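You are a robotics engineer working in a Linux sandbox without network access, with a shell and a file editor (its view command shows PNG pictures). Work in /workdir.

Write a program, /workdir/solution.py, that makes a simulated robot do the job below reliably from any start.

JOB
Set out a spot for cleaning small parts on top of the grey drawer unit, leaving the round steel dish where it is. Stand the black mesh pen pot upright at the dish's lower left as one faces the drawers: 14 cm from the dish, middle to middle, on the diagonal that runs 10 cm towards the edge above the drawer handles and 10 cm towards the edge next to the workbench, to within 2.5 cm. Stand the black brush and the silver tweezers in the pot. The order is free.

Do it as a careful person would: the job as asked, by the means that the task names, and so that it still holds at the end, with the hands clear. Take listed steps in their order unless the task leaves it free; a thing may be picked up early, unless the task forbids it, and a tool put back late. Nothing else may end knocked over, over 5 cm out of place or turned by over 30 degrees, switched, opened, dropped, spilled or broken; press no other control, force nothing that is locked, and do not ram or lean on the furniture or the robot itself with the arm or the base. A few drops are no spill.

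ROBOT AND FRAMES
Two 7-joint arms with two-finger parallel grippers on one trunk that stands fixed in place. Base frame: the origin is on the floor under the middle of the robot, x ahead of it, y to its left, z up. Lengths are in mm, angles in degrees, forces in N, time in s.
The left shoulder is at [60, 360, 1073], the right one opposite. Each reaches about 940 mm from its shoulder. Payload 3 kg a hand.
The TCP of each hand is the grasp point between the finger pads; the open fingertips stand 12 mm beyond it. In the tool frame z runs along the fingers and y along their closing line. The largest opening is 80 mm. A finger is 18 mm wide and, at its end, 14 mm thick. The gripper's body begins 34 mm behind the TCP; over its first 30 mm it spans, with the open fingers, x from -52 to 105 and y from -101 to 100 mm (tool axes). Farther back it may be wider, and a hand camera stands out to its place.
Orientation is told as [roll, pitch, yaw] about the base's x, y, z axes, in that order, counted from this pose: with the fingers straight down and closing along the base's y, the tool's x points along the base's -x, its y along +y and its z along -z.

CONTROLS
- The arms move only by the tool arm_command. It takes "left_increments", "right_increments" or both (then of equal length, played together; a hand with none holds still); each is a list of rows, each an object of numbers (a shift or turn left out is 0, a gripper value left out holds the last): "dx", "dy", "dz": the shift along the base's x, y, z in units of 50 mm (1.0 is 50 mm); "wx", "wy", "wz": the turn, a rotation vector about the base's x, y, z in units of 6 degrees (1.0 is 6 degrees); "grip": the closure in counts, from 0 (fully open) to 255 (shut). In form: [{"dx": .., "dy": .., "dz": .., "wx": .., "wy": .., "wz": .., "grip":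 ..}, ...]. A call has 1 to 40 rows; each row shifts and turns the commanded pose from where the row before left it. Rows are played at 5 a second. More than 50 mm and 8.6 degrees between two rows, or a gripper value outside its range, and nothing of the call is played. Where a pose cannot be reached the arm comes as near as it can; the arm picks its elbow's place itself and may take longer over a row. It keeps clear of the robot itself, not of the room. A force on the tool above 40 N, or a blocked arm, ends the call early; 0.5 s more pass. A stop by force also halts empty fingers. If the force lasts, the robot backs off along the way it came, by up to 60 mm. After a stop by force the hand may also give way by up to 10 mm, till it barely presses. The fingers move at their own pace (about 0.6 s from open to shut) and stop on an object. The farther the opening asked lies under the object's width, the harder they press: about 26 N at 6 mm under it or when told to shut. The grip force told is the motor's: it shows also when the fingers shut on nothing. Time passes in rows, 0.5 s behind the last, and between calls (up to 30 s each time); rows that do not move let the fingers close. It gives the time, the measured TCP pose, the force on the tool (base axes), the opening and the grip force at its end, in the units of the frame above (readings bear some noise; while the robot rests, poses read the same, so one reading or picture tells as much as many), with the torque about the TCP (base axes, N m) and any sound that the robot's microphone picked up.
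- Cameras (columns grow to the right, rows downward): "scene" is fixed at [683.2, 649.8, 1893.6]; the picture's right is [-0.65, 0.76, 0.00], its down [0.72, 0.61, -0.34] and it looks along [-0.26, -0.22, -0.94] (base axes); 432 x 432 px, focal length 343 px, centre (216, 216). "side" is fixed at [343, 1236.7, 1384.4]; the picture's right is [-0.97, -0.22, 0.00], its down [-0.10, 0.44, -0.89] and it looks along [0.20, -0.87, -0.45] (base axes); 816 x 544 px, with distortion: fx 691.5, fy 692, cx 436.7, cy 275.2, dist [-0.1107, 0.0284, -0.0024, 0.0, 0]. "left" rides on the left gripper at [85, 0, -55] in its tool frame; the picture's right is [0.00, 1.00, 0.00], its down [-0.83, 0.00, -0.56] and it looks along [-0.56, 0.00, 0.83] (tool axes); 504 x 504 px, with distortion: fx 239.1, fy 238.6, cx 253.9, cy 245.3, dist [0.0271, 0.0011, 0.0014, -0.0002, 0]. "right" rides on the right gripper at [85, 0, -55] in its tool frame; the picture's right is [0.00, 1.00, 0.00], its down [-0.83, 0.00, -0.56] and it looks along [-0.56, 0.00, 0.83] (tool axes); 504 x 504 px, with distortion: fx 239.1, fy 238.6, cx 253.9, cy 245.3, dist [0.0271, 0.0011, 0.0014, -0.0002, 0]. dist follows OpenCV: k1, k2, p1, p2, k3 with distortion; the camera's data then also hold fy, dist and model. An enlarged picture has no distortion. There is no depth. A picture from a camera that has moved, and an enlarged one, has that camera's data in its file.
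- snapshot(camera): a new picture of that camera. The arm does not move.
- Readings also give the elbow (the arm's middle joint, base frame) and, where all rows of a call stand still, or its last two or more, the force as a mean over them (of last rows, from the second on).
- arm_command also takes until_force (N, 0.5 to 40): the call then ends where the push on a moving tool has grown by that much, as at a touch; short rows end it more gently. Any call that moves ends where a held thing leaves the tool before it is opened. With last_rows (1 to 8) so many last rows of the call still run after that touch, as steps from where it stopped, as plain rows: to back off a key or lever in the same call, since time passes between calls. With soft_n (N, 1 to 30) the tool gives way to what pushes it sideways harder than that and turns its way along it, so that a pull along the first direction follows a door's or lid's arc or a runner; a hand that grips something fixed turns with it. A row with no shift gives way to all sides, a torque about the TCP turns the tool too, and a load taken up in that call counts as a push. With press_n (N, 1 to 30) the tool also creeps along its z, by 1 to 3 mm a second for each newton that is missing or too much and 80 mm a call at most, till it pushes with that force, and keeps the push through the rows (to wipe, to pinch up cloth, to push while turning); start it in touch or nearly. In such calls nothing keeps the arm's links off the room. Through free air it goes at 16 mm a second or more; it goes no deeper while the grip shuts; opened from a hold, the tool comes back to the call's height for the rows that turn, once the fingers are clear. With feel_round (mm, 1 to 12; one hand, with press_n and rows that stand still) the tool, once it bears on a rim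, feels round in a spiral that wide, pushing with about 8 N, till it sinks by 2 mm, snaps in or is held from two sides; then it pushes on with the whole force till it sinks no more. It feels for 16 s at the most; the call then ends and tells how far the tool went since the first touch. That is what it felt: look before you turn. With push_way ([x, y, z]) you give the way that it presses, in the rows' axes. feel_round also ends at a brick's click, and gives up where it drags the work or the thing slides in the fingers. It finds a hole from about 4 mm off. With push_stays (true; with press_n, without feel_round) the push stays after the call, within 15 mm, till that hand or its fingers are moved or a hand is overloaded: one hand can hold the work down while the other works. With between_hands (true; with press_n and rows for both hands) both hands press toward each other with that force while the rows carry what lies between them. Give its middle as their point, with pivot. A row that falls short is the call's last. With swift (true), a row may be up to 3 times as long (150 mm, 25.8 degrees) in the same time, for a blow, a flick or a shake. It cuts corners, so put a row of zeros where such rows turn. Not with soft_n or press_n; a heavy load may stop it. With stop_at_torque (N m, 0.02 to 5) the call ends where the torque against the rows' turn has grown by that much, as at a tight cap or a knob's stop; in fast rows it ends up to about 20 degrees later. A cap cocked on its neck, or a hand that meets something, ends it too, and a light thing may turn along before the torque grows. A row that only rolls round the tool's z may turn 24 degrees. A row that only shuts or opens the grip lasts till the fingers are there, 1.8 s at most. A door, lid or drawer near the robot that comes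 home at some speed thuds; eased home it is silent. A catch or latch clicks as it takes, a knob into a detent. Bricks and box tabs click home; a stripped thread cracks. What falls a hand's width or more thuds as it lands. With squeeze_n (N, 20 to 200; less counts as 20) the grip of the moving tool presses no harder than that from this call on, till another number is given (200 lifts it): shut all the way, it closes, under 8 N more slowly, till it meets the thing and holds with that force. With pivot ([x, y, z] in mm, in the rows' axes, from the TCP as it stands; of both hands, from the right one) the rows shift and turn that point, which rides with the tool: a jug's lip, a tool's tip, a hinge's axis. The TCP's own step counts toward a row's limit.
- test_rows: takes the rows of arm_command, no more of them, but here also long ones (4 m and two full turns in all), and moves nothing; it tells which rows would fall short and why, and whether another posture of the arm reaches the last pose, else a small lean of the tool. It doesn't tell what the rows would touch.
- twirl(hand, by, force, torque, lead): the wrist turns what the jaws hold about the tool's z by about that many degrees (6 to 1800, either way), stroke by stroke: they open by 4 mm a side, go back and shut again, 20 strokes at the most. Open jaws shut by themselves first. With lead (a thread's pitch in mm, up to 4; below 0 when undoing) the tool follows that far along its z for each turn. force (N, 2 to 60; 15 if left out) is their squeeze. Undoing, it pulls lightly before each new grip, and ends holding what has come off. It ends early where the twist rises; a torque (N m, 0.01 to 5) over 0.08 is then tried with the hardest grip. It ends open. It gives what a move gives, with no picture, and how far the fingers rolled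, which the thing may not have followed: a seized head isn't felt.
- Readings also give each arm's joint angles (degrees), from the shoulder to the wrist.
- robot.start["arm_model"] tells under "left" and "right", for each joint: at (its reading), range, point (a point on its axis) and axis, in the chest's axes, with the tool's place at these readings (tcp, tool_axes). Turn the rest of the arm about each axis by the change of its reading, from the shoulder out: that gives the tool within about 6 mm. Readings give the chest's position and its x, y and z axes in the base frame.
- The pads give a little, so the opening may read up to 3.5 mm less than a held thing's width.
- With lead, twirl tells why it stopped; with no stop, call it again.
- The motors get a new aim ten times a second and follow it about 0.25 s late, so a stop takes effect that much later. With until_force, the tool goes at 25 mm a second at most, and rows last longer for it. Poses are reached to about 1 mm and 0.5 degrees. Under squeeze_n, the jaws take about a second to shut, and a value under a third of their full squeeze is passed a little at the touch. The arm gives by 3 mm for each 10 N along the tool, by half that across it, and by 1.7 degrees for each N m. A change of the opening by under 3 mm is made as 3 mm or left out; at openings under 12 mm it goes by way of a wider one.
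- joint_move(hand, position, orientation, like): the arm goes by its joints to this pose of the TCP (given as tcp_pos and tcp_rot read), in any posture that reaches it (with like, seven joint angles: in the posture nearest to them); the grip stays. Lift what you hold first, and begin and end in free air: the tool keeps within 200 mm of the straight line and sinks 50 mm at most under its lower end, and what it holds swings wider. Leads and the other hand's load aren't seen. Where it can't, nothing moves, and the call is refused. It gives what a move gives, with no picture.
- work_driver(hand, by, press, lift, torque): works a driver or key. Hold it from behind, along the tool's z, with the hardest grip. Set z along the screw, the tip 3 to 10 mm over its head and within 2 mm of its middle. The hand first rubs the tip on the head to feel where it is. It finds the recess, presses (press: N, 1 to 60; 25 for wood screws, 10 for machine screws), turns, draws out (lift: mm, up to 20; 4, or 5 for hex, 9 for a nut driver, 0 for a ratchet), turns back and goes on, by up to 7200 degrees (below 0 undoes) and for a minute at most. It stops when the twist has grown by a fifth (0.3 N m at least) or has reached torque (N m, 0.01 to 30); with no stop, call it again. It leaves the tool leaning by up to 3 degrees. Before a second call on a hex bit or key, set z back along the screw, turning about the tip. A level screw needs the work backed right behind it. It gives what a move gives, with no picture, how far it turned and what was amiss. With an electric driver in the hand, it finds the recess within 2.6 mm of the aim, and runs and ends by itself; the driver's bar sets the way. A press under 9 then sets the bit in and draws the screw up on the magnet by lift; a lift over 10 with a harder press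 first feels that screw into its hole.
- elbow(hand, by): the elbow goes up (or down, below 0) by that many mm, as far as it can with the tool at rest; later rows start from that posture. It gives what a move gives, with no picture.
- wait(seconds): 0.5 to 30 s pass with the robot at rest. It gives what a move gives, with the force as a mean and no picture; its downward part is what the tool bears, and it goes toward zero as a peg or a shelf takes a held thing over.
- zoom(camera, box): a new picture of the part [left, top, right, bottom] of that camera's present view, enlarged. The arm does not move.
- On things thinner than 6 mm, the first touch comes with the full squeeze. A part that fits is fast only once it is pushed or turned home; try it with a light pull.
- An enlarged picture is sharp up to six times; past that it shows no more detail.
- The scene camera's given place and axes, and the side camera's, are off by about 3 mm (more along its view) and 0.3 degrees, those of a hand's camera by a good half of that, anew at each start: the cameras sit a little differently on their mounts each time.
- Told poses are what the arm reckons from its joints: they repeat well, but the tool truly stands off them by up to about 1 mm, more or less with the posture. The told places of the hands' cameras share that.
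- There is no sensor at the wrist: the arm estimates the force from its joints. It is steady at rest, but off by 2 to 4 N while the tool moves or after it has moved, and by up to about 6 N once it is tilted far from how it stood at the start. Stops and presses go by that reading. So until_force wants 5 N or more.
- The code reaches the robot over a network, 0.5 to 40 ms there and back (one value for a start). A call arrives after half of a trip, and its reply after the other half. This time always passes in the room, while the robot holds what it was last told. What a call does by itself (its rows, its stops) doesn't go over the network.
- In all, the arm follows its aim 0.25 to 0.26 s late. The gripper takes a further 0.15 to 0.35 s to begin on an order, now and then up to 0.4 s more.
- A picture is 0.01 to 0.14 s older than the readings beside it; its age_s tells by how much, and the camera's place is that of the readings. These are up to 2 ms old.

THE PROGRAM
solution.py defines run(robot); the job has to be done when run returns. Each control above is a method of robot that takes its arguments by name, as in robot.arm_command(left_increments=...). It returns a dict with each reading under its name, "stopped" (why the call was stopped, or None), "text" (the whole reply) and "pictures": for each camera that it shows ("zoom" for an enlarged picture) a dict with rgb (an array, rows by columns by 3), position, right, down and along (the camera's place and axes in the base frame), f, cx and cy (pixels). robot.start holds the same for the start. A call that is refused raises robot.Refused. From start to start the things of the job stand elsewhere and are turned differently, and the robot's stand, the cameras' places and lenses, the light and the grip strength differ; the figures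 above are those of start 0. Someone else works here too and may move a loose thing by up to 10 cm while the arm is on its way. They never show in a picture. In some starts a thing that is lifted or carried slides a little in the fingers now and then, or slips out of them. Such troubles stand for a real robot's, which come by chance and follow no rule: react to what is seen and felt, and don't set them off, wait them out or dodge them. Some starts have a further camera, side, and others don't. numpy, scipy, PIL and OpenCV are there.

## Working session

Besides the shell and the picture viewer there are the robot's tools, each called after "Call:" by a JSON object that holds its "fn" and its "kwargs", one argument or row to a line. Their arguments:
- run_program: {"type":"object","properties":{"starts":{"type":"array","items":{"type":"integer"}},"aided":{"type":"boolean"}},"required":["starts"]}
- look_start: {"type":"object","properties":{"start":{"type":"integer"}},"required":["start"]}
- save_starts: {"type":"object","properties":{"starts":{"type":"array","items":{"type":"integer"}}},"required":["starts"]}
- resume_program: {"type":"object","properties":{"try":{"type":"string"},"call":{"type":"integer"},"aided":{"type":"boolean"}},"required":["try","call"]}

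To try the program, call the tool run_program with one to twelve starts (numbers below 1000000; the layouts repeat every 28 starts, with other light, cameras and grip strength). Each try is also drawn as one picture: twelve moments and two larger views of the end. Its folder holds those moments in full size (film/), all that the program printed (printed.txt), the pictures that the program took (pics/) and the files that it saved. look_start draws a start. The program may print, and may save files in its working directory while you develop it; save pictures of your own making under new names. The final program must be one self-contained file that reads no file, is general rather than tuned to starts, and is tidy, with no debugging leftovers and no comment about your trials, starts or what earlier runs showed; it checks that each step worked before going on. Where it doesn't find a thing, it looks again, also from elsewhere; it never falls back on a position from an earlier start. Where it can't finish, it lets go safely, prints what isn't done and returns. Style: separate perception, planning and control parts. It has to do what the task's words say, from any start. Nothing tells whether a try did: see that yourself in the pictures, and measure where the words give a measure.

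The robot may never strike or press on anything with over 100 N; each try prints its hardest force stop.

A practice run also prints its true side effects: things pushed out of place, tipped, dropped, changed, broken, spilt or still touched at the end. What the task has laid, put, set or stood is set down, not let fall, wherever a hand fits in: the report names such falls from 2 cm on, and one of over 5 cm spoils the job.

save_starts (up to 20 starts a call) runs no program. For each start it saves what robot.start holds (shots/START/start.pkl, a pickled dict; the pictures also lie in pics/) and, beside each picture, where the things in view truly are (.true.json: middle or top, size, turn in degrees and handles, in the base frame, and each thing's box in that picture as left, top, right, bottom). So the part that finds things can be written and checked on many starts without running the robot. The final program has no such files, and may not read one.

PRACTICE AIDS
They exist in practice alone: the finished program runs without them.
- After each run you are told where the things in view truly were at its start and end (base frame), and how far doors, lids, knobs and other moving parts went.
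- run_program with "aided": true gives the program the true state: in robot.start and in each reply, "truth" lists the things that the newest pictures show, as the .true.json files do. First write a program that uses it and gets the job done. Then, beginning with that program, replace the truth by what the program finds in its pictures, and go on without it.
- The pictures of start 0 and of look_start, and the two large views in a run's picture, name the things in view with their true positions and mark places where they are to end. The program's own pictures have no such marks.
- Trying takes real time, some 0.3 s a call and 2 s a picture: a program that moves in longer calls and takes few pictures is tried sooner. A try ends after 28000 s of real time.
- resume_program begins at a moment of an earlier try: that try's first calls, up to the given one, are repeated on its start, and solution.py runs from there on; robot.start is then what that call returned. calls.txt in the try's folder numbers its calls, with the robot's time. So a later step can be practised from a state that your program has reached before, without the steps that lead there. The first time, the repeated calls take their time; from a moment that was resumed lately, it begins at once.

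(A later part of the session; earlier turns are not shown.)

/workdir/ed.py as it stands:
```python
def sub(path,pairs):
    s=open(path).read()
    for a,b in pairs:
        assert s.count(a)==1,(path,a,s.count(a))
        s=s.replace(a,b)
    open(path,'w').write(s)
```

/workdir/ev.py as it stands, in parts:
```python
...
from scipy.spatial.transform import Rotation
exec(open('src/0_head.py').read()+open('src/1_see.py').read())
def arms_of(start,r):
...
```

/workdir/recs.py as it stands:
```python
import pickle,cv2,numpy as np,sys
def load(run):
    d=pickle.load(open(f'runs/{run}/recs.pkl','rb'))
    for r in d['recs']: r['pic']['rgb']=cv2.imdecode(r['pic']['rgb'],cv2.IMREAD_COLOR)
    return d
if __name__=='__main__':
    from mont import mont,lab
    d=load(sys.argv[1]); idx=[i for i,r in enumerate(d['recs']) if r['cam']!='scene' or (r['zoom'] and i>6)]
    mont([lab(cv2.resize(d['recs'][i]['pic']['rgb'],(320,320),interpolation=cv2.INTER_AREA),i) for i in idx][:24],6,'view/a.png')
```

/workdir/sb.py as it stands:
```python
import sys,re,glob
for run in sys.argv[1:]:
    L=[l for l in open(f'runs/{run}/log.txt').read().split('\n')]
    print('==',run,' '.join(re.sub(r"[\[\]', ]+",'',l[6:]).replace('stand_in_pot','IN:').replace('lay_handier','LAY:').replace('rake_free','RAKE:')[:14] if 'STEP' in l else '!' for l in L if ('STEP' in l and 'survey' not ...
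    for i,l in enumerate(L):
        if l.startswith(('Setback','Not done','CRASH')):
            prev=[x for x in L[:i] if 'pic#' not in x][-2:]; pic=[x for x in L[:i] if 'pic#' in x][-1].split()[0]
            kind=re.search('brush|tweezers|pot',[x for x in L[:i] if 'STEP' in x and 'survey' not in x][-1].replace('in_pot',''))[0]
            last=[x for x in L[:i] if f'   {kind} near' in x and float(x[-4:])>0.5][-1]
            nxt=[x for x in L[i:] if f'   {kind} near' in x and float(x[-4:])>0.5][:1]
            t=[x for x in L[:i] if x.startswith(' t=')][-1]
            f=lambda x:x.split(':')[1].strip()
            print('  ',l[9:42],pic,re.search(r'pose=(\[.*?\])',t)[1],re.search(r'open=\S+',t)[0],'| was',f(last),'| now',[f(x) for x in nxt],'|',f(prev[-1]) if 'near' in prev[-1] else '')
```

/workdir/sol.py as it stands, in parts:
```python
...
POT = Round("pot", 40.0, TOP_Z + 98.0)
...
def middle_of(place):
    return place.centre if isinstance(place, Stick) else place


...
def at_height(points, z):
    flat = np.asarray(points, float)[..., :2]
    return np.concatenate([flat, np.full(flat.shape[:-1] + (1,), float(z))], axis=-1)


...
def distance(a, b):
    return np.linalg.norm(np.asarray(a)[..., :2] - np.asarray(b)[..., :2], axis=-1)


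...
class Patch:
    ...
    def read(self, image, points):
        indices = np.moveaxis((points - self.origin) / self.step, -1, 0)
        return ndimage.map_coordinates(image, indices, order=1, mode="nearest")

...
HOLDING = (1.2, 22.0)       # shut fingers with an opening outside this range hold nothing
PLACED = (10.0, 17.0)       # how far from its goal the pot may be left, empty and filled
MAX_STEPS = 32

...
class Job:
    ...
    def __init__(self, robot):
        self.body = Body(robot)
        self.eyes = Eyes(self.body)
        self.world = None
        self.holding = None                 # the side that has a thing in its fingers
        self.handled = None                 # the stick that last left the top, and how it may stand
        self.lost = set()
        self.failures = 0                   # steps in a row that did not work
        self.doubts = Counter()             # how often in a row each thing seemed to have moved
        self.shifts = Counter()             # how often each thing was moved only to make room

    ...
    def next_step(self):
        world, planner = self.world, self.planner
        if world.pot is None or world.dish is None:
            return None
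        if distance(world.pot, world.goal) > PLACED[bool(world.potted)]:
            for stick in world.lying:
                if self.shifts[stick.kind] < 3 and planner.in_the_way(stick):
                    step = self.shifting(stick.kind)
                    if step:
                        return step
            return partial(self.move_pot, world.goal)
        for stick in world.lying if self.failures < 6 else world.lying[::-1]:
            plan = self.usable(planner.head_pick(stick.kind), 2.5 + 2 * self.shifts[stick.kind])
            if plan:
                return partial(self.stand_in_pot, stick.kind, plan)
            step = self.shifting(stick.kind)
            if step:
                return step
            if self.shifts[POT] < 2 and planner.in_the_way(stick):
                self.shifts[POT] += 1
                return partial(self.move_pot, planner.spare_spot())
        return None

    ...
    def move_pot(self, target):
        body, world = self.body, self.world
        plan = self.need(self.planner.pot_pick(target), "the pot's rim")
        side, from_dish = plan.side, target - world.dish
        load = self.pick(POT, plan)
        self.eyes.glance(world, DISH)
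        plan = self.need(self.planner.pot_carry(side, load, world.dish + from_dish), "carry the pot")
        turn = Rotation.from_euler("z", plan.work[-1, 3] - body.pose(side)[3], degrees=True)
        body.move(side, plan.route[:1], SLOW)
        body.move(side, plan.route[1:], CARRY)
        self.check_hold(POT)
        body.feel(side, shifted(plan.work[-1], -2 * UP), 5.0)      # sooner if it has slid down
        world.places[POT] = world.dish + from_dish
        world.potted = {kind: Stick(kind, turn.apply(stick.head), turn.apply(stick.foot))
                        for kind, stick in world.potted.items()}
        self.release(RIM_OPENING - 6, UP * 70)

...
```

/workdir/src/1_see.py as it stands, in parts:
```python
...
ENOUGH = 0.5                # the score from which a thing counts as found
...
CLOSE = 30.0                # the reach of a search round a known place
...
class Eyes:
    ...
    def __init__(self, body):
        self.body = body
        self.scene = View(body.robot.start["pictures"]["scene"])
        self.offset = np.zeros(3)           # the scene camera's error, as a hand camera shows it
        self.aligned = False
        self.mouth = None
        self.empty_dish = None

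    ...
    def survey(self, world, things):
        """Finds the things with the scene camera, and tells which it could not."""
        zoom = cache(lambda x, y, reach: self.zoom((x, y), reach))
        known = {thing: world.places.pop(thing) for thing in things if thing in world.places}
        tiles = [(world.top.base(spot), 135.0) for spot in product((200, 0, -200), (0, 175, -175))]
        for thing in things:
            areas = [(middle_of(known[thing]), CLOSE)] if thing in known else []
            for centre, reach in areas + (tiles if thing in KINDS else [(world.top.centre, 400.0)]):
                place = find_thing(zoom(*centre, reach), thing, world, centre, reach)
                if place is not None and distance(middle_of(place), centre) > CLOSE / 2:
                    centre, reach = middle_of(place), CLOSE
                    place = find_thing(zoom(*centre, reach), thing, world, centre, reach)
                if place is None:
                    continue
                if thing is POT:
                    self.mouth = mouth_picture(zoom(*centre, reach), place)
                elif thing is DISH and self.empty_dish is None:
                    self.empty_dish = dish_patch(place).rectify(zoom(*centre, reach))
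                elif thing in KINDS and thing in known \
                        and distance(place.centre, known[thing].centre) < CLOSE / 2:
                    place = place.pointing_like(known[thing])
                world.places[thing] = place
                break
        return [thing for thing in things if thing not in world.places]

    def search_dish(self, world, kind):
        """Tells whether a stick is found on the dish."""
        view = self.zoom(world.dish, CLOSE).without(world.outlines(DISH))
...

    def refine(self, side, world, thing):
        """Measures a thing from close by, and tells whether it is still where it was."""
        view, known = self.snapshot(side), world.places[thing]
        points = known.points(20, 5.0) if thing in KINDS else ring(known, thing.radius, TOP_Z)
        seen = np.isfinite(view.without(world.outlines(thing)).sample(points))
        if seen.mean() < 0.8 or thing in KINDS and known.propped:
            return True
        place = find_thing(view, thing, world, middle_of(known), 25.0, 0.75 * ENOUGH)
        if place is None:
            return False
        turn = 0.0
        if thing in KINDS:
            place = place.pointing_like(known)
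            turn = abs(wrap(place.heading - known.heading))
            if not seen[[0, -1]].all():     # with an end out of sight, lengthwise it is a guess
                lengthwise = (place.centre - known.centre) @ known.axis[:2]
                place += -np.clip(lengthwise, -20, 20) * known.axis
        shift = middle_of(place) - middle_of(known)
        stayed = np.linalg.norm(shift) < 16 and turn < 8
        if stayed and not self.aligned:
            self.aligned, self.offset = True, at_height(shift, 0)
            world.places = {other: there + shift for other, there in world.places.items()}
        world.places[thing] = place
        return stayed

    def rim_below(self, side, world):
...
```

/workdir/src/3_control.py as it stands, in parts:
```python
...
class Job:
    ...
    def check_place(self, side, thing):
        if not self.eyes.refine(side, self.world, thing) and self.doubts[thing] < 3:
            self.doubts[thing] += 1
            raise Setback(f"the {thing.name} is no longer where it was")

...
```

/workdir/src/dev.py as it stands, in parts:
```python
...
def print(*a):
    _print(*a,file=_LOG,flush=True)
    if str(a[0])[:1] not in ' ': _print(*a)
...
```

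```bash
cd /workdir && python sb.py 019_start90 && grep -v 'pic#' runs/019_start90/log.txt | cut -c1-230 | head -150
```

```text
== 019_start90 LAY:brush move_pot690.0- move_pot690.0- move_pot690.0- move_pot690.0- move_pot690.0- move_pot690.0- move_pot690.0- move_pot690.0- move_pot690.0- move_pot690.0- move_pot690.0- move_pot690.0- move_pot690.0- move_pot690.0- move_pot690.0- move_pot690.0- move_pot690.0- move_pot690.0- move_pot690.0- move_pot690.0- move_pot690.0- move_pot690.0- move_pot690.0- move_pot690.0- move_pot690.0- move_pot690.0- move_pot690.0- move_pot690.0- move_pot690.0- move_pot690.0- move_pot690.0-
    the tweezers could not be stood  pic#280 [329.8, -379.9, 1180.1, -0.0, 0.0, -0.1] open=24.2 | was [690.4, -76.2] s=0.80 | now [] | c=[591.5, 128.9] h=-9.5 s=0.79
    the brush could not be stood in  pic#280 [329.8, -379.9, 1180.1, -0.0, 0.0, -0.1] open=24.2 | was [690.4, -76.2] s=0.80 | now [] | 
   top: c=[685.3, -148.4] h=135.6 s=0.60
 plans S0 4 [('l', 0.14), ('l', 0.19), ('l', 0.62), ('l', 0.67)] -> ([0], None) cpu 1.5
 t=3.7 l n=10  pose=[329.3, 379.9, 1179.6, 0.0, 0.1, -0.1] q=[9, -55, -8, 147, -7, 87, 4] F=[-0.8, -1.5, 0.2] open=80.1  
 plans S1 4 [('r', 0.1), ('r', 0.17), ('r', 0.58), ('r', 0.65)] -> ([0], None) cpu 1.5
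 t=5.7 r n=7  pose=[329.6, -380.5, 1180.3, -0.0, 0.0, -0.1] q=[-1, -54, -2, 147, -2, 87, -2] F=[-0.3, 1.1, 1.0] open=80.1  
   top: c=[687.1, -147.9] h=135.3 s=0.61
 STEP survey []
   dish near [687.0, -148.0] r400: [686.6, -202.9] s=0.85
   dish near [687.0, -203.0] r30: [687.6, -202.9] s=0.82
   pot near [687.0, -148.0] r400: [485.5, -127.5] s=0.83
   pot near [485.0, -128.0] r30: [485.5, -127.5] s=0.86
   brush near [545.0, -7.0] r135: c=[500.7, 89.0] h=45.0 s=0.25
   brush near [668.0, 117.0] r135: c=[585.7, 127.4] h=-8.2 s=0.23
   brush near [422.0, -132.0] r135: c=[525.0, -139.4] h=53.5 s=0.13
   brush near [687.0, -148.0] r135: c=[621.9, -207.2] h=73.9 s=0.12
   brush near [810.0, -23.0] r135: c=[735.6, -157.8] h=113.4 s=0.11
   brush near [564.0, -272.0] r135: c=[497.6, -175.6] h=52.7 s=0.13
   brush near [829.0, -288.0] r135: c=[831.5, -328.8] h=82.5 s=0.89
   brush near [832.0, -329.0] r30: c=[831.4, -328.3] h=82.4 s=0.86
   tweezers near [545.0, -7.0] r135: c=[588.0, 129.3] h=-9.4 s=0.86
   tweezers near [588.0, 129.0] r30: c=[588.3, 129.3] h=-9.4 s=0.78
 plans S2 2 [('r', 3.39), ('r', 3.93)] -> ([0], Pinch(along=np.float64(112.0), pitch=0.0, flipped=True, opening=36.0, tilt=0.0)) cpu 9.4
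 STEP lay_handier ['brush', '']
 t=17.8 r n=18  pose=[838.1, -279.5, 888.5, 82.6, -0.1, 0.1] q=[6, 57, 0, 57, 0, 66, -77] F=[0.7, -0.1, 0.3] open=36.4  
   brush near [831.0, -328.0] r25: c=[837.0, -313.4] h=82.3 s=0.81
 t=19.0 r n=3  pose=[841.8, -280.4, 835.6, 82.1, 0.0, 0.2] q=[6, 63, 0, 54, 0, 63, -76] F=[-0.6, 1.0, 1.5] open=36.4  
   brush near [835.0, -329.0] r25: c=[837.5, -312.9] h=82.3 s=0.84
 t=21.9 r n=11 UF pose=[841.5, -280.4, 812.8, 82.4, 0.0, -0.1] q=[6, 65, 0, 54, 0, 61, -77] F=[1.3, 1.4, 2.2] open=36.4  
   brush near [835.0, -329.0] r25: c=[837.2, -313.4] h=82.7 s=0.85
 t=23.1 r n=1  pose=[841.5, -280.4, 812.9, 82.4, 0.0, -0.1] q=[6, 65, 0, 54, 0, 61, -77] F=[1.2, 1.3, 2.4] open=9.9  
 plans S3 155 [('r', 2.14), ('r', 2.25), ('r', 2.39), ('r', 2.43)] -> ([0], None) cpu 10.3
 t=24.8 r n=3  pose=[841.1, -280.2, 837.6, 82.4, 0.0, -0.1] q=[6, 62, 0, 55, 0, 63, -77] F=[-1.2, 0.0, -0.4] open=9.9  
 t=28.0 r n=13  pose=[730.8, -335.3, 825.9, 30.4, 0.1, -0.5] q=[11, 40, -10, 99, 10, 42, -35] F=[-0.2, 0.5, 2.0] open=9.9  
 t=29.9 r n=7 UF pose=[731.0, -335.5, 815.0, 29.9, 0.2, 0.2] q=[11, 42, -10, 98, 10, 42, -34] F=[-0.7, 0.5, 2.3] open=9.9  
 t=30.8 r n=1  pose=[731.0, -335.5, 815.0, 29.9, 0.2, 0.2] q=[11, 42, -10, 98, 10, 42, -34] F=[-0.6, 0.5, 2.4] open=23.9  
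 t=31.9 r n=3  pose=[730.3, -335.4, 873.5, 29.9, 0.2, 0.3] q=[12, 35, -11, 98, 9, 47, -33] F=[0.7, 0.9, 0.1] open=23.9  
 STEP survey []
 plans S4 4 [('r', 0.27), ('r', 0.32), ('r', 0.75), ('r', 0.8)] -> ([0], None) cpu 10.4
 t=35.9 r n=17  pose=[329.3, -380.2, 1181.3, -0.1, -0.3, -0.2] q=[8, -54, -8, 147, -7, 87, 4] F=[0.0, 0.7, 0.2] open=23.9  
   dish near [691.0, -203.0] r30: [691.2, -203.3] s=0.81
   pot near [489.0, -128.0] r30: [489.0, -128.0] s=0.86
   mouth change 0
   brush near [688.0, -360.0] r30: c=[700.2, -368.1] h=31.3 s=0.85
   tweezers near [592.0, 129.0] r30: c=[592.3, 128.7] h=-9.4 s=0.80
 STEP move_pot [[690.0, -62.0]]
 plans S5 4 [('r', 0.22), ('r', 0.22), ('l', 0.31), ('l', 0.3)] -> ([0], RimGrip(around=np.float64(280.0), depth=16.0, flipped=True, opening=30.0)) cpu 12.7
 t=41.0 r n=11  pose=[496.3, -164.9, 957.3, 10.0, 0.0, 0.1] q=[19, -2, 5, 140, 0, 43, 14] F=[0.3, 0.3, 1.9] open=29.9  
   pot near [489.0, -128.0] r25: [491.5, -114.0] s=0.89
 t=41.9 r n=2  pose=[497.8, -150.8, 916.8, 9.9, 0.0, 0.1] q=[20, 4, 5, 140, -1, 37, 16] F=[0.0, 0.2, 0.8] open=29.9  
   pot near [492.0, -114.0] r25: [490.9, -112.8] s=0.91
 t=46.1 r n=18 UF pose=[498.1, -151.1, 882.4, 9.9, 0.0, 0.1] q=[20, 8, 5, 140, -1, 32, 17] F=[0.5, -0.4, 1.9] open=29.9  
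   pot near [491.0, -113.0] r25: [489.4, -113.8] s=1.00
 t=47.4 r n=1  pose=[498.0, -151.1, 882.5, 9.9, 0.3, -0.2] q=[20, 8, 5, 141, -1, 31, 16] F=[-0.2, 0.4, 1.1] open=4.4  
   dish near [691.0, -203.0] r110: [691.2, -203.6] s=0.82
 plans S6 6 [('r', 0.1), ('r', 0.22), ('r', 0.25), ('r', 0.32)] -> ([0], None) cpu 13.0
 t=48.6 r n=2  pose=[498.0, -150.4, 895.6, 9.9, -0.1, 0.1] q=[20, 6, 5, 140, -1, 34, 17] F=[-0.1, -0.6, -2.1] open=4.4  
 t=51.1 r n=10  pose=[698.2, -100.1, 894.2, 10.0, -0.2, -0.3] q=[19, 36, 4, 94, -3, 50, 14] F=[-0.7, 0.6, -1.5] open=4.4  
 t=53.0 r n=7 UF pose=[697.5, -100.7, 882.6, 9.9, 0.2, -0.2] q=[19, 37, 4, 94, -3, 49, 14] F=[-1.1, 0.3, 4.8] open=4.4  
 t=54.5 r n=1  pose=[697.5, -100.7, 882.6, 9.9, 0.2, -0.2] q=[19, 37, 4, 94, -3, 49, 14] F=[-0.9, 1.2, 1.8] open=24.4  
 t=55.7 r n=3  pose=[697.6, -100.5, 950.6, 9.9, 0.1, 0.3] q=[19, 31, 4, 92, -2, 57, 14] F=[-0.7, 1.4, -0.2] open=24.4  
 STEP survey []
 plans S7 4 [('r', 0.21), ('r', 0.24), ('r', 0.69), ('r', 0.72)] -> ([0], None) cpu 13.0
 t=59.2 r n=15  pose=[330.0, -380.2, 1179.8, 0.2, -0.2, -0.2] q=[5, -54, -6, 147, -5, 87, 2] F=[2.1, 1.4, -0.2] open=24.4  
   dish near [691.0, -204.0] r30: [691.2, -203.6] s=0.83
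   pot near [690.0, -62.0] r30: [688.4, -77.2] s=0.79
   pot near [688.0, -77.0] r30: [688.4, -77.2] s=0.80
   mouth change 1583
   brush near [700.0, -368.0] r30: c=[700.0, -368.2] h=31.3 s=0.85
   tweezers near [592.0, 129.0] r30: c=[591.6, 128.8] h=-9.5 s=0.80
 STEP move_pot [[690.0, -62.0]]
 plans S8 4 [('r', 0.28), ('r', 0.28), ('l', 0.36), ('l', 0.37)] -> ([0], RimGrip(around=np.float64(280.0), depth=16.0, flipped=True, opening=30.0)) cpu 15.4
 t=64.9 r n=14  pose=[695.6, -114.1, 958.1, 9.8, 0.1, -0.1] q=[17, 30, 5, 94, -3, 56, 13] F=[0.1, 2.3, 1.1] open=30.4  
   pot near [688.0, -77.0] r25: [690.1, -66.5] s=0.87
 t=65.9 r n=2  pose=[695.9, -105.2, 916.1, 10.3, 0.0, 0.0] q=[17, 33, 5, 94, -4, 52, 14] F=[-0.8, 0.1, 1.2] open=30.4  
   pot near [690.0, -66.0] r25: [688.1, -66.5] s=0.91
 t=70.0 r n=18 UF pose=[694.4, -103.1, 882.2, 9.8, 0.1, 0.0] q=[18, 36, 5, 95, -4, 49, 14] F=[0.1, 0.5, 2.4] open=30.4  
   pot near [688.0, -66.0] r25: [687.6, -66.5] s=0.97
 t=71.2 r n=1  pose=[694.4, -103.0, 882.1, 9.8, 0.1, 0.0] q=[18, 36, 5, 95, -4, 49, 14] F=[0.3, 1.0, 2.5] open=2.9  
   dish near [691.0, -204.0] r110: [689.5, -299.9] s=0.22
 plans S9 6 [('r', 0.01), ('r', 0.15), ('r', 0.16), ('r', 0.26)] -> ([0], None) cpu 15.7
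 t=72.3 r n=2  pose=[694.7, -102.8, 894.2, 9.8, 0.0, 0.0] q=[18, 35, 5, 95, -4, 50, 14] F=[-0.3, 0.6, -2.1] open=2.9  
 t=73.2 r n=2  pose=[696.3, -98.1, 894.0, 9.8, 0.0, 0.0] q=[18, 36, 5, 94, -4, 51, 15] F=[-0.9, 0.3, -1.4] open=2.9  
 t=75.2 r n=7 UF pose=[697.5, -99.2, 882.3, 9.8, 0.2, -0.0] q=[18, 37, 5, 94, -4, 50, 15] F=[-1.0, 0.9, 3.5] open=2.9  
 t=76.7 r n=1  pose=[697.4, -99.2, 882.4, 9.8, 0.1, 0.0] q=[18, 37, 5, 94, -4, 50, 15] F=[-0.6, 1.3, 0.6] open=23.9  
 t=77.8 r n=3  pose=[696.8, -99.5, 949.9, 9.8, 0.1, 0.0] q=[18, 31, 5, 92, -3, 56, 14] F=[1.2, 0.3, 0.5] open=23.9  
 STEP survey []
 plans S10 4 [('r', 0.22), ('r', 0.24), ('r', 0.69), ('r', 0.72)] -> ([0], None) cpu 15.7
 t=81.3 r n=15  pose=[329.7, -379.8, 1180.7, 0.2, 0.0, 0.1] q=[5, -54, -6, 147, -5, 87, 1] F=[0.6, 1.0, -1.5] open=23.9  
   dish near [691.0, -204.0] r30: [691.2, -203.6] s=0.83
   pot near [690.0, -62.0] r30: [687.4, -76.7] s=0.77
   mouth change 0
   brush near [700.0, -368.0] r30: c=[700.0, -368.1] h=31.2 s=0.85
   tweezers near [592.0, 129.0] r30: c=[591.9, 128.8] h=-9.4 s=0.79
 STEP move_pot [[690.0, -62.0]]
 plans S11 4 [('r', 0.28), ('r', 0.28), ('l', 0.36), ('l', 0.37)] -> ([0], RimGrip(around=np.float64(280.0), depth=16.0, flipped=True, opening=30.0)) cpu 18.0
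 t=87.0 r n=14  pose=[694.7, -113.8, 957.3, 10.0, -0.3, 0.0] q=[16, 30, 6, 94, -4, 57, 14] F=[-0.2, 0.3, 1.5] open=29.9  
   pot near [687.0, -77.0] r25: [689.4, -66.2] s=0.87
 t=88.0 r n=2  pose=[696.2, -104.7, 917.4, 10.0, 0.1, -0.1] q=[17, 33, 6, 94, -4, 52, 14] F=[0.6, 0.9, 1.6] open=29.9  
   pot near [689.0, -66.0] r25: [689.7, -64.8] s=0.87
 t=92.1 r n=18 UF pose=[695.8, -103.0, 880.9, 9.9, 0.1, -0.1] q=[17, 37, 6, 95, -4, 49, 15] F=[-0.1, 0.5, 1.1] open=29.9  
   pot near [690.0, -65.0] r25: [686.9, -65.2] s=0.96
 t=93.2 r n=1  pose=[695.9, -103.0, 881.0, 9.9, 0.1, -0.1] q=[17, 37, 6, 95, -5, 49, 15] F=[-0.1, 0.1, 1.3] open=2.6  
   dish near [691.0, -204.0] r110: [686.2, -302.1] s=0.21
 plans S12 6 [('r', 0.0), ('r', 0.15), ('r', 0.16), ('r', 0.27)] -> ([0], None) cpu 18.3
 t=94.4 r n=2  pose=[696.4, -102.2, 893.4, 9.9, 0.0, 0.0] q=[17, 36, 6, 94, -4, 50, 15] F=[0.3, 0.6, -2.7] open=2.6  
 t=95.3 r n=2  pose=[696.8, -100.7, 892.6, 9.9, 0.0, 0.0] q=[17, 36, 6, 94, -5, 50, 15] F=[-0.4, -0.9, -0.8] open=2.6  
 t=97.2 r n=7 UF pose=[696.8, -99.7, 881.0, 9.9, 0.0, -0.1] q=[17, 37, 6, 94, -5, 49, 15] F=[0.6, 1.2, 4.2] open=2.6  
 t=98.3 r n=1  pose=[696.6, -99.5, 879.6, 9.9, -0.4, 0.2] q=[17, 37, 6, 94, -5, 50, 15] F=[0.5, 0.0, 0.3] open=23.7  
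 t=99.5 r n=3  pose=[696.1, -99.8, 948.9, 9.9, -0.4, 0.2] q=[17, 31, 6, 92, -4, 57, 15] F=[-1.5, 1.1, -0.4] open=23.7  
 STEP survey []
 plans S13 4 [('r', 0.22), ('r', 0.24), ('r', 0.7), ('r', 0.72)] -> ([0], None) cpu 18.3
 t=103.0 r n=15  pose=[330.6, -379.8, 1180.6, 0.1, 0.2, 0.2] q=[5, -54, -6, 147, -5, 87, 2] F=[1.2, 0.7, -1.2] open=23.7  
   dish near [691.0, -204.0] r30: [691.2, -203.6] s=0.83
   pot near [690.0, -62.0] r30: [688.7, -77.2] s=0.76
   pot near [689.0, -77.0] r30: [688.7, -78.2] s=0.78
   mouth change 0
   brush near [700.0, -368.0] r30: c=[699.9, -368.2] h=31.3 s=0.84
   tweezers near [592.0, 129.0] r30: c=[592.2, 128.7] h=-9.4 s=0.81
 STEP move_pot [[690.0, -62.0]]
 plans S14 4 [('r', 0.28), ('r', 0.28), ('l', 0.37), ('l', 0.37)] -> ([0], RimGrip(around=np.float64(280.0), depth=16.0, flipped=True, opening=30.0)) cpu 20.7
 t=108.7 r n=14  pose=[695.0, -114.9, 957.4, 9.9, 0.0, -0.2] q=[17, 29, 5, 94, -3, 56, 13] F=[-0.1, 1.1, 1.8] open=29.6  
   pot near [689.0, -78.0] r25: [690.1, -65.4] s=0.86
 t=109.7 r n=2  pose=[697.0, -103.6, 917.5, 9.9, -0.1, -0.2] q=[18, 34, 5, 94, -4, 52, 14] F=[0.9, -0.6, 1.1] open=29.6  
   pot near [690.0, -65.0] r25: [689.9, -65.0] s=0.88
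 t=113.8 r n=18 UF pose=[697.1, -102.3, 880.6, 9.9, 0.2, 0.2] q=[18, 37, 5, 94, -4, 49, 14] F=[0.3, 0.3, 2.6] open=29.6  
   pot near [690.0, -65.0] r25: [687.9, -65.3] s=0.96
 t=115.2 r n=1  pose=[697.0, -102.2, 880.7, 9.9, 0.2, 0.2] q=[18, 37, 5, 94, -4, 49, 14] F=[0.2, 0.5, 2.7] open=2.9  
   dish near [691.0, -204.0] r110: [692.7, -300.3] s=0.20
 plans S15 6 [('r', 0.0), ('r', 0.15), ('r', 0.16), ('r', 0.27)] -> ([0], None) cpu 21.0
 t=116.3 r n=2  pose=[696.3, -101.6, 893.1, 9.9, -0.2, -0.1] q=[18, 36, 5, 94, -4, 50, 15] F=[-0.6, 0.8, -2.2] open=2.9  
 t=117.2 r n=2  pose=[697.5, -99.3, 892.4, 9.9, -0.2, -0.1] q=[18, 36, 5, 94, -4, 50, 15] F=[0.8, 0.4, -0.5] open=2.9  
 t=119.1 r n=7 UF pose=[697.9, -99.4, 880.9, 10.4, 0.1, 0.2] q=[18, 37, 5, 93, -4, 50, 14] F=[0.7, 1.8, 4.2] open=2.9  
 t=120.2 r n=1  pose=[697.9, -99.4, 879.5, 9.9, 0.1, 0.2] q=[18, 37, 5, 94, -4, 50, 14] F=[0.0, 0.3, 2.0] open=23.9  
 t=121.4 r n=3  pose=[696.8, -99.3, 949.5, 9.9, 0.1, 0.2] q=[18, 32, 6, 92, -3, 57, 14] F=[0.8, 0.7, -0.4] open=23.9  
 STEP survey []
 plans S16 4 [('r', 0.22), ('r', 0.24), ('r', 0.69), ('r', 0.72)] -> ([0], None) cpu 21.0
 t=124.9 r n=15  pose=[330.2, -380.2, 1180.1, 0.5, 0.2, 0.0] q=[5, -54, -6, 147, -5, 87, 1] F=[0.6, 1.8, -1.6] open=23.9  
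   dish near [691.0, -204.0] r30: [691.2, -203.6] s=0.83
   pot near [690.0, -62.0] r30: [690.4, -76.2] s=0.79
   mouth change 0
   brush near [700.0, -368.0] r30: c=[699.9, -368.2] h=31.3 s=0.85
   tweezers near [592.0, 129.0] r30: c=[591.6, 128.8] h=-9.5 s=0.80
 STEP move_pot [[690.0, -62.0]]
 plans S17 4 [('r', 0.28), ('r', 0.28), ('l', 0.37), ('l', 0.37)] -> ([0], RimGrip(around=np.float64(280.0), depth=16.0, flipped=True, opening=30.0)) cpu 23.4
 t=130.6 r n=14  pose=[697.6, -113.6, 956.7, 9.8, 0.0, -0.1] q=[17, 30, 5, 93, -3, 57, 13] F=[-0.9, -0.2, 0.4] open=29.9  
   pot near [690.0, -76.0] r25: [691.4, -64.4] s=0.86
 t=131.6 r n=2  pose=[697.4, -102.0, 917.4, 9.8, 0.0, -0.1] q=[18, 34, 5, 94, -4, 53, 14] F=[0.5, 0.4, 1.1] open=29.9  
   pot near [691.0, -64.0] r25: [691.1, -64.4] s=0.89
 t=135.7 r n=18 UF pose=[698.0, -101.5, 881.3, 10.3, 0.0, 0.0] q=[18, 37, 5, 94, -4, 49, 14] F=[0.6, 1.0, 2.5] open=29.9  
   pot near [691.0, -64.0] r25: [689.6, -65.4] s=0.95
```

View /workdir/runs/019_start90/film.png

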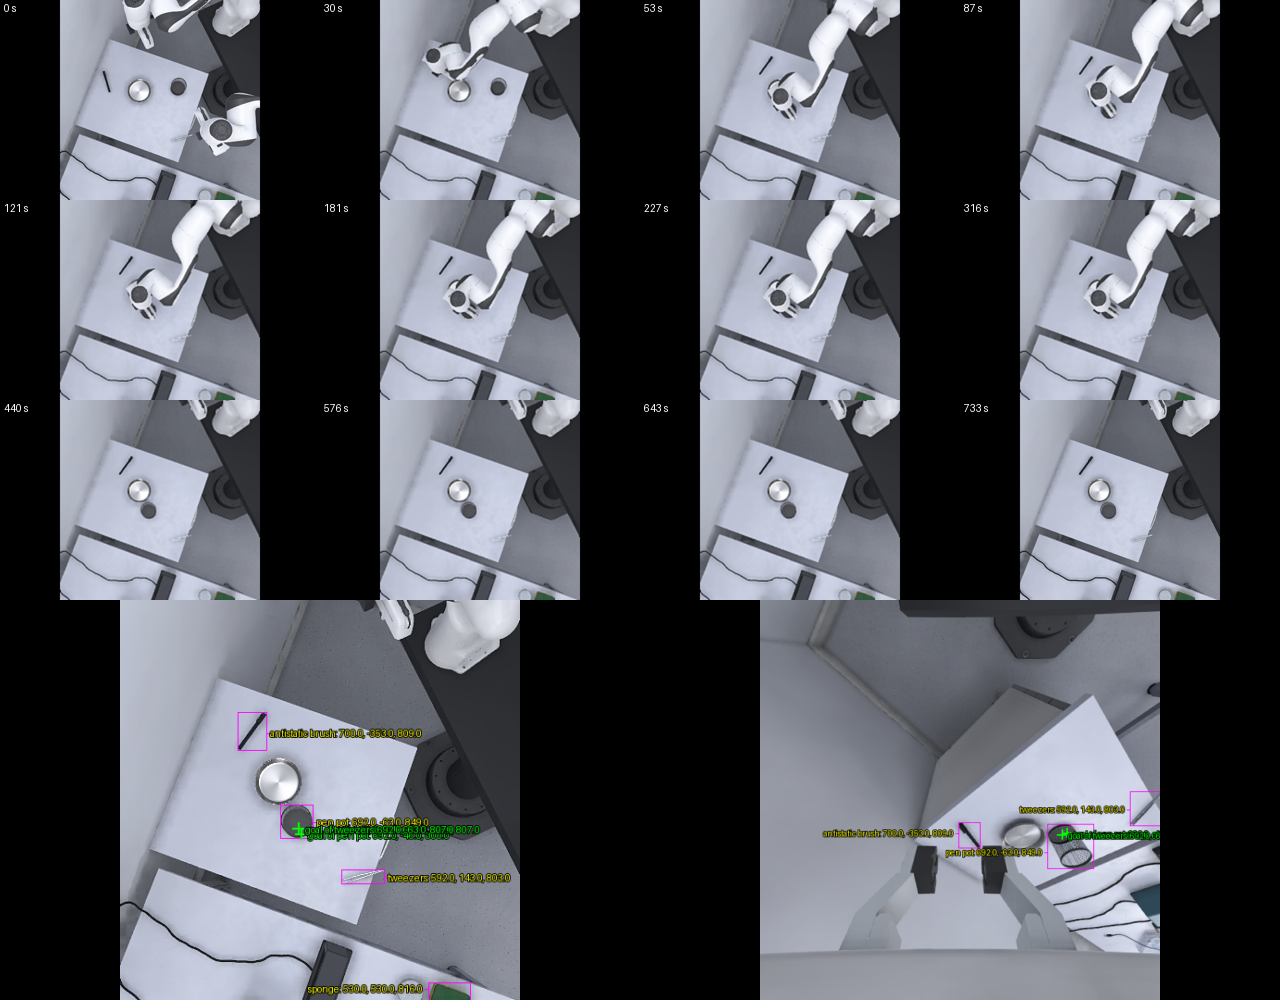

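```bash
cd /workdir && cat > offs.py <<'E'
import glob,pickle,numpy as np,re
out=[]
for d in sorted(glob.glob('runs/01[1-49]_*')):
    try: r=pickle.load(open(d+'/recs.pkl','rb'))
    except Exception as e: continue
    if not r.get('states'): continue
    o=np.array(r['states'][-1]['offset'])[:2]
    L=open(d+'/log.txt').read()
    out.append((np.linalg.norm(o),d[5:],np.round(o,1).tolist(),L.count('STEP move_pot')))
for o in sorted(out,reverse=True)[:14]: print(o)
print(len(out),np.sqrt(np.mean([o[0]**2 for o in out])/2))
print([o[1:] for o in out if o[3]>1])
E
python offs.py; cat ed.py; cat rp.py | head -40
```

```text
(np.float64(12.179923627705762), '012_start43', [-5.9, -10.7], 1)
(np.float64(10.671873729054736), '019_start91', [8.3, -6.7], 1)
(np.float64(10.63014581273465), '012_start42', [8.0, 7.0], 1)
(np.float64(9.3392838174146), '011_start31', [-0.3, -9.3], 1)
(np.float64(9.219544457292887), '019_start89', [-2.0, -9.0], 1)
(np.float64(9.013878188659973), '012_start67', [-9.0, 0.5], 1)
(np.float64(9.006170724070863), '019_start92', [0.3, -9.0], 1)
(np.float64(8.54400374531753), '012_start47', [3.0, 8.0], 1)
(np.float64(8.276472678623424), '012_start57', [7.5, -3.5], 1)
(np.float64(8.077747210701755), '012_start41', [7.5, -3.0], 1)
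(np.float64(7.905694150420942), '012_start44', [-2.5, -7.5], 1)
(np.float64(7.528612089887479), '012_start46', [7.2, 2.2], 1)
(np.float64(7.466957522800095), '014_start71', [5.4, -5.1], 1)
(np.float64(7.340905181848418), '011_start34', [-4.7, -5.7], 1)
51 4.401391428967957
[('019_start90', [3.6, -0.5], 31)]
def sub(path,pairs):
    s=open(path).read()
    for a,b in pairs:
        assert s.count(a)==1,(path,a,s.count(a))
        s=s.replace(a,b)
    open(path,'w').write(s)
"""offline replay of planner states"""
import recs,numpy as np,sol
from sol import *
TH={t.name:t for t in (DISH,POT,TWEEZERS,BRUSH)}
class R: pass
def body_at(d,reading):
    r=R(); r.start=d['start']; b=Body(r); b.reading=reading; return b
def view_of(d,i,offset=0.0):
    r=d['recs'][i]; b=body_at(d,r['reading'])
    return View(r['pic'],offset).without([p for a in b.arms().values() for p in a.outlines()])
def state(d,n):
    s=d['states'][n]; top=Top(*s['top'])
    un=lambda k,v: Stick(TH[k],*v) if isinstance(v,tuple) else v
    w=World(top,map_gear(view_of(d,0),top),{TH[k]:un(k,v) for k,v in s['places'].items()},{TH[k]:un(k,v) for k,v in s['potted'].items()})
    b=body_at(d,s['reading'])
    return Planner(w,b.arms()),b,s
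```

```bash
cd /workdir && cat > e20.py <<'E'
from ed import sub
sub('src/1_see.py',[
("""        self.aligned = False
        self.mouth = None
""","""        self.aligned = False                # whether the pot, the surest mark, has shown that error
        self.from_afar = set()              # the things that the scene camera measured last
        self.mouth = None
"""),
("""                world.places[thing] = place
                break
        return [thing for thing in things if thing not in world.places]

    def search_dish""","""                world.places[thing] = place
                break
        self.from_afar = self.from_afar - set(things) | set(things) & set(world.places)
        return [thing for thing in things if thing not in world.places]

    def search_dish"""),
("""    def refine(self, side, world, thing):
        \"\"\"Measures a thing from close by, and tells whether it is still where it was.\"\"\"
""","""    def refine(self, side, world, thing, leeway):
        \"\"\"Measures a thing from close by, and tells whether it is within leeway of where it was.\"\"\"
"""),
("middle_of(known), 25.0, 0.75 * ENOUGH)","middle_of(known), CLOSE, 0.75 * ENOUGH)"),
("""        stayed = np.linalg.norm(shift) < 16 and turn < 8
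        if stayed and not self.aligned:
            self.aligned, self.offset = True, at_height(shift, 0)
            world.places = {other: there + shift for other, there in world.places.items()}
        world.places[thing] = place
        return stayed
""","""        stayed = np.linalg.norm(shift) < leeway and turn < 8
        if stayed and thing in self.from_afar and (thing is POT or not self.aligned):
            self.align(world, shift)
            self.aligned = thing is POT
        self.from_afar.discard(thing)
        world.places[thing] = place
        return stayed

    def align(self, world, shift):
        \"\"\"Brings what the scene camera shows into line with the hand cameras.\"\"\"
        self.offset = self.offset + at_height(shift, 0)
        world.top = replace(world.top, centre=world.top.centre + shift)
        world.places = {thing: place + shift for thing, place in world.places.items()}
"""),
])
sub('src/3_control.py',[
("""        if not self.eyes.refine(side, self.world, thing) and self.doubts[thing] < 3:
""","""        leeway = CLOSE if self.doubts[thing] else CLOSE / 2     # a lasting shift is a camera's error
        if not self.eyes.refine(side, self.world, thing, leeway) and self.doubts[thing] < 3:
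"""),
])
E
python e20.py && grep -n "offset" src/1_see.py src/3_control.py
```

```text
src/1_see.py:22:    def __init__(self, picture, offset=0.0):
src/1_see.py:23:        self.position = np.array(picture["position"], float) + offset
src/1_see.py:328:        self.offset = np.zeros(3)           # the scene camera's error, as a hand camera shows it
src/1_see.py:334:    def view(self, picture, offset=0.0):
src/1_see.py:336:        return View(picture, offset).without([part for arm in arms for part in arm.outlines()])
src/1_see.py:339:        return self.view(self.body.snapshot(camera), self.offset * (camera == "scene"))
src/1_see.py:344:        pixels, limits = self.scene.project(bounds - self.offset), self.scene.light.shape[::-1]
src/1_see.py:348:        return self.view(self.body.zoom("scene", [*corner, *(corner + size)]), self.offset)
src/1_see.py:426:        self.offset = self.offset + at_height(shift, 0)
src/3_control.py:78:        offsets = poses - self.pose(side)
src/3_control.py:79:        offsets[:, 3] = wrap(offsets[:, 3])
src/3_control.py:80:        self.trail += list(poses[1:np.linalg.norm(offsets, axis=1).argmin() + 1])
src/3_control.py:81:        return stopped, float(np.linalg.norm(offsets[-1, :3]))
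```

```bash
cd /workdir && cat > e21.py <<'E'
from ed import sub
sub('src/1_see.py',[
("""        world.top = replace(world.top, centre=world.top.centre + shift)
""",""),
("""    def refine(self, side, world, thing, leeway):
        \"\"\"Measures a thing from close by, and tells whether it is within leeway of where it was.\"\"\"
""","""    def refine(self, side, world, thing, doubted):
        \"\"\"Measures a thing from close by, and tells whether it is still where it was.

        A small shift, or one that persists after a new survey, is the scene camera's error.
        \"\"\"
"""),
("""        stayed = np.linalg.norm(shift) < leeway and turn < 8
        if stayed and thing in self.from_afar and (thing is POT or not self.aligned):
""","""        first = thing in self.from_afar
        stayed = np.linalg.norm(shift) < (CLOSE if first and doubted else 16) and turn < 8
        if stayed and first and (thing is POT or not self.aligned):
"""),
("""        self.from_afar = self.from_afar - set(things) | set(things) & set(world.places)
        return [thing for thing in things if thing not in world.places]
""","""        missing = [thing for thing in things if thing not in world.places]
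        self.from_afar = self.from_afar.union(things).difference(missing)
        return missing
"""),
])
sub('src/3_control.py',[
("""        leeway = CLOSE if self.doubts[thing] else CLOSE / 2     # a lasting shift is a camera's error
        if not self.eyes.refine(side, self.world, thing, leeway) and self.doubts[thing] < 3:
""","""        doubts = self.doubts[thing]
        if not self.eyes.refine(side, self.world, thing, doubts > 0) and doubts < 3:
"""),
("""        if distance(world.pot, world.goal) > PLACED[bool(world.potted)]:
""","""        tolerance = PLACED[bool(world.potted) or self.placings > 1]
        if distance(world.pot, world.goal) > tolerance:
"""),
("""        self.failures = 0                   # steps in a row that did not work
""","""        self.placings = 0                   # how often the pot has been set down
        self.failures = 0                   # steps in a row that did not work
"""),
("""        world.places[POT] = world.dish + from_dish
""","""        self.placings += 1
        world.places[POT] = world.dish + from_dish
"""),
("""PLACED = (10.0, 17.0)       # how far from its goal the pot may be left, empty and filled
""","""PLACED = (10.0, 17.0)       # how far from its goal the pot may be left, at first and once filled
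"""),
])
E
python e21.py && ./build.sh dev && python -m pyflakes sol.py; awk 'length>100{print FILENAME": "FNR": "length}' sol.py
```

```text
sol.py: 335: 102
sol.py: 515: 101
sol.py: 525: 101
sol.py: 526: 103
sol.py: 559: 103
sol.py: 869: 101
sol.py: 975: 101
sol.py: 999: 101
sol.py: 1017: 101
sol.py: 1028: 103
sol.py: 1127: 105
sol.py: 1137: 104
sol.py: 1148: 101
sol.py: 1149: 101
sol.py: 1245: 104
sol.py: 1269: 104
sol.py: 1273: 106
sol.py: 1329: 101
sol.py: 1336: 106
sol.py: 1486: 105
sol.py: 1495: 102
sol.py: 1620: 101
python3.13: No module named pyflakes
```

```bash
cd /workdir && awk 'length>100{print FILENAME":"FNR": "$0}' src/[0-3]_{head,see,plan,control}.py 2>/dev/null
```

```text
src/0_head.py:335:         parts = [to_base(self.pose, np.array(list(product(*(np.linspace(*span, 5) for span in box)))))
src/1_see.py:176:     light = [view.sample(at_height(centres, 0)[:, None] + radius * AROUND + np.multiply.outer(z, UP))
src/1_see.py:186:         ring_contrast(view, centres, (POT.radius + blur, foot_z), (POT.radius - blur, foot_z), 0.45),
src/1_see.py:187:         ring_contrast(view, centres, (POT.radius + blur + 1, rim_z), (POT.radius - 1.5, rim_z), 0.45)])
src/1_see.py:220:     ends = [mirrored(-beyond - 4, y) for y in (0.5, 1.5)] + [mirrored(beyond - 4, y) for y in (0.5, 4)]
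src/2_plan.py:84:     return np.where(value < needed, np.inf, np.clip((wanted - value) / (wanted - needed), 0, 1) ** 2)
src/2_plan.py:190:         """How near the arm comes to its limits, the room and the other arm; and its last posture."""
src/2_plan.py:214:         return reach + travel / 1000 + 2 * shortfall(room, 60, 15) + shortfall(apart, 100, 0), joints
src/2_plan.py:232:         """Ways from the present pose to each target, turning either way round, and their targets."""
src/2_plan.py:243:                     ways.append([start, rise, (2 * rise + over) / 3, (rise + 2 * over) / 3, over, end])
src/2_plan.py:342:         here, there = at_height(to_base(start, middle[None])[0], TOP_Z + 4), at_height(target, TOP_Z + 4)
src/2_plan.py:352:             paths.append([start] + [holding_pose(middle, spot, start[3] + by, 0) for spot, by in spots])
src/2_plan.py:363:         spots = world.top.base(list(product(np.arange(-100.0, 221, 20), np.arange(-180.0, 181, 20))))
src/2_plan.py:364:         room = np.min([distance(spots[:, None], stick.points()).min(axis=1) for stick in world.lying]
src/2_plan.py:460:         sticks = [Stick.lying(kind, world.top.base([front, left]), aim) for front, left, aim in product(
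src/2_plan.py:484:         for yaw, lean, (along, aside) in product(np.arange(-180.0, 180, 15), (18.0, 10.0, 26.0), spots):
src/2_plan.py:488:             works.append([holding_pose(foot, middle - back * direction(yaw) + z * UP, yaw, upright + lean)
src/3_control.py:51:         turns = Rotation.from_matrix(axes[1:] @ np.swapaxes(axes[:-1], 1, 2)).as_rotvec(degrees=True)
src/3_control.py:58:             return "every row is in reach" in self.robot.test_rows(**{side + "_increments": rows})["text"]
src/3_control.py:208:         items = [f"the {thing.name} was not found" for thing in (DISH, POT) if thing not in world.places]
src/3_control.py:217:             if plan.cost < limit and self.body.reaches(plan.side, np.vstack([plan.route, plan.work])):
src/3_control.py:342:         plan = self.need(self.planner.pot_carry(side, load, world.dish + from_dish), "carry the pot")
```

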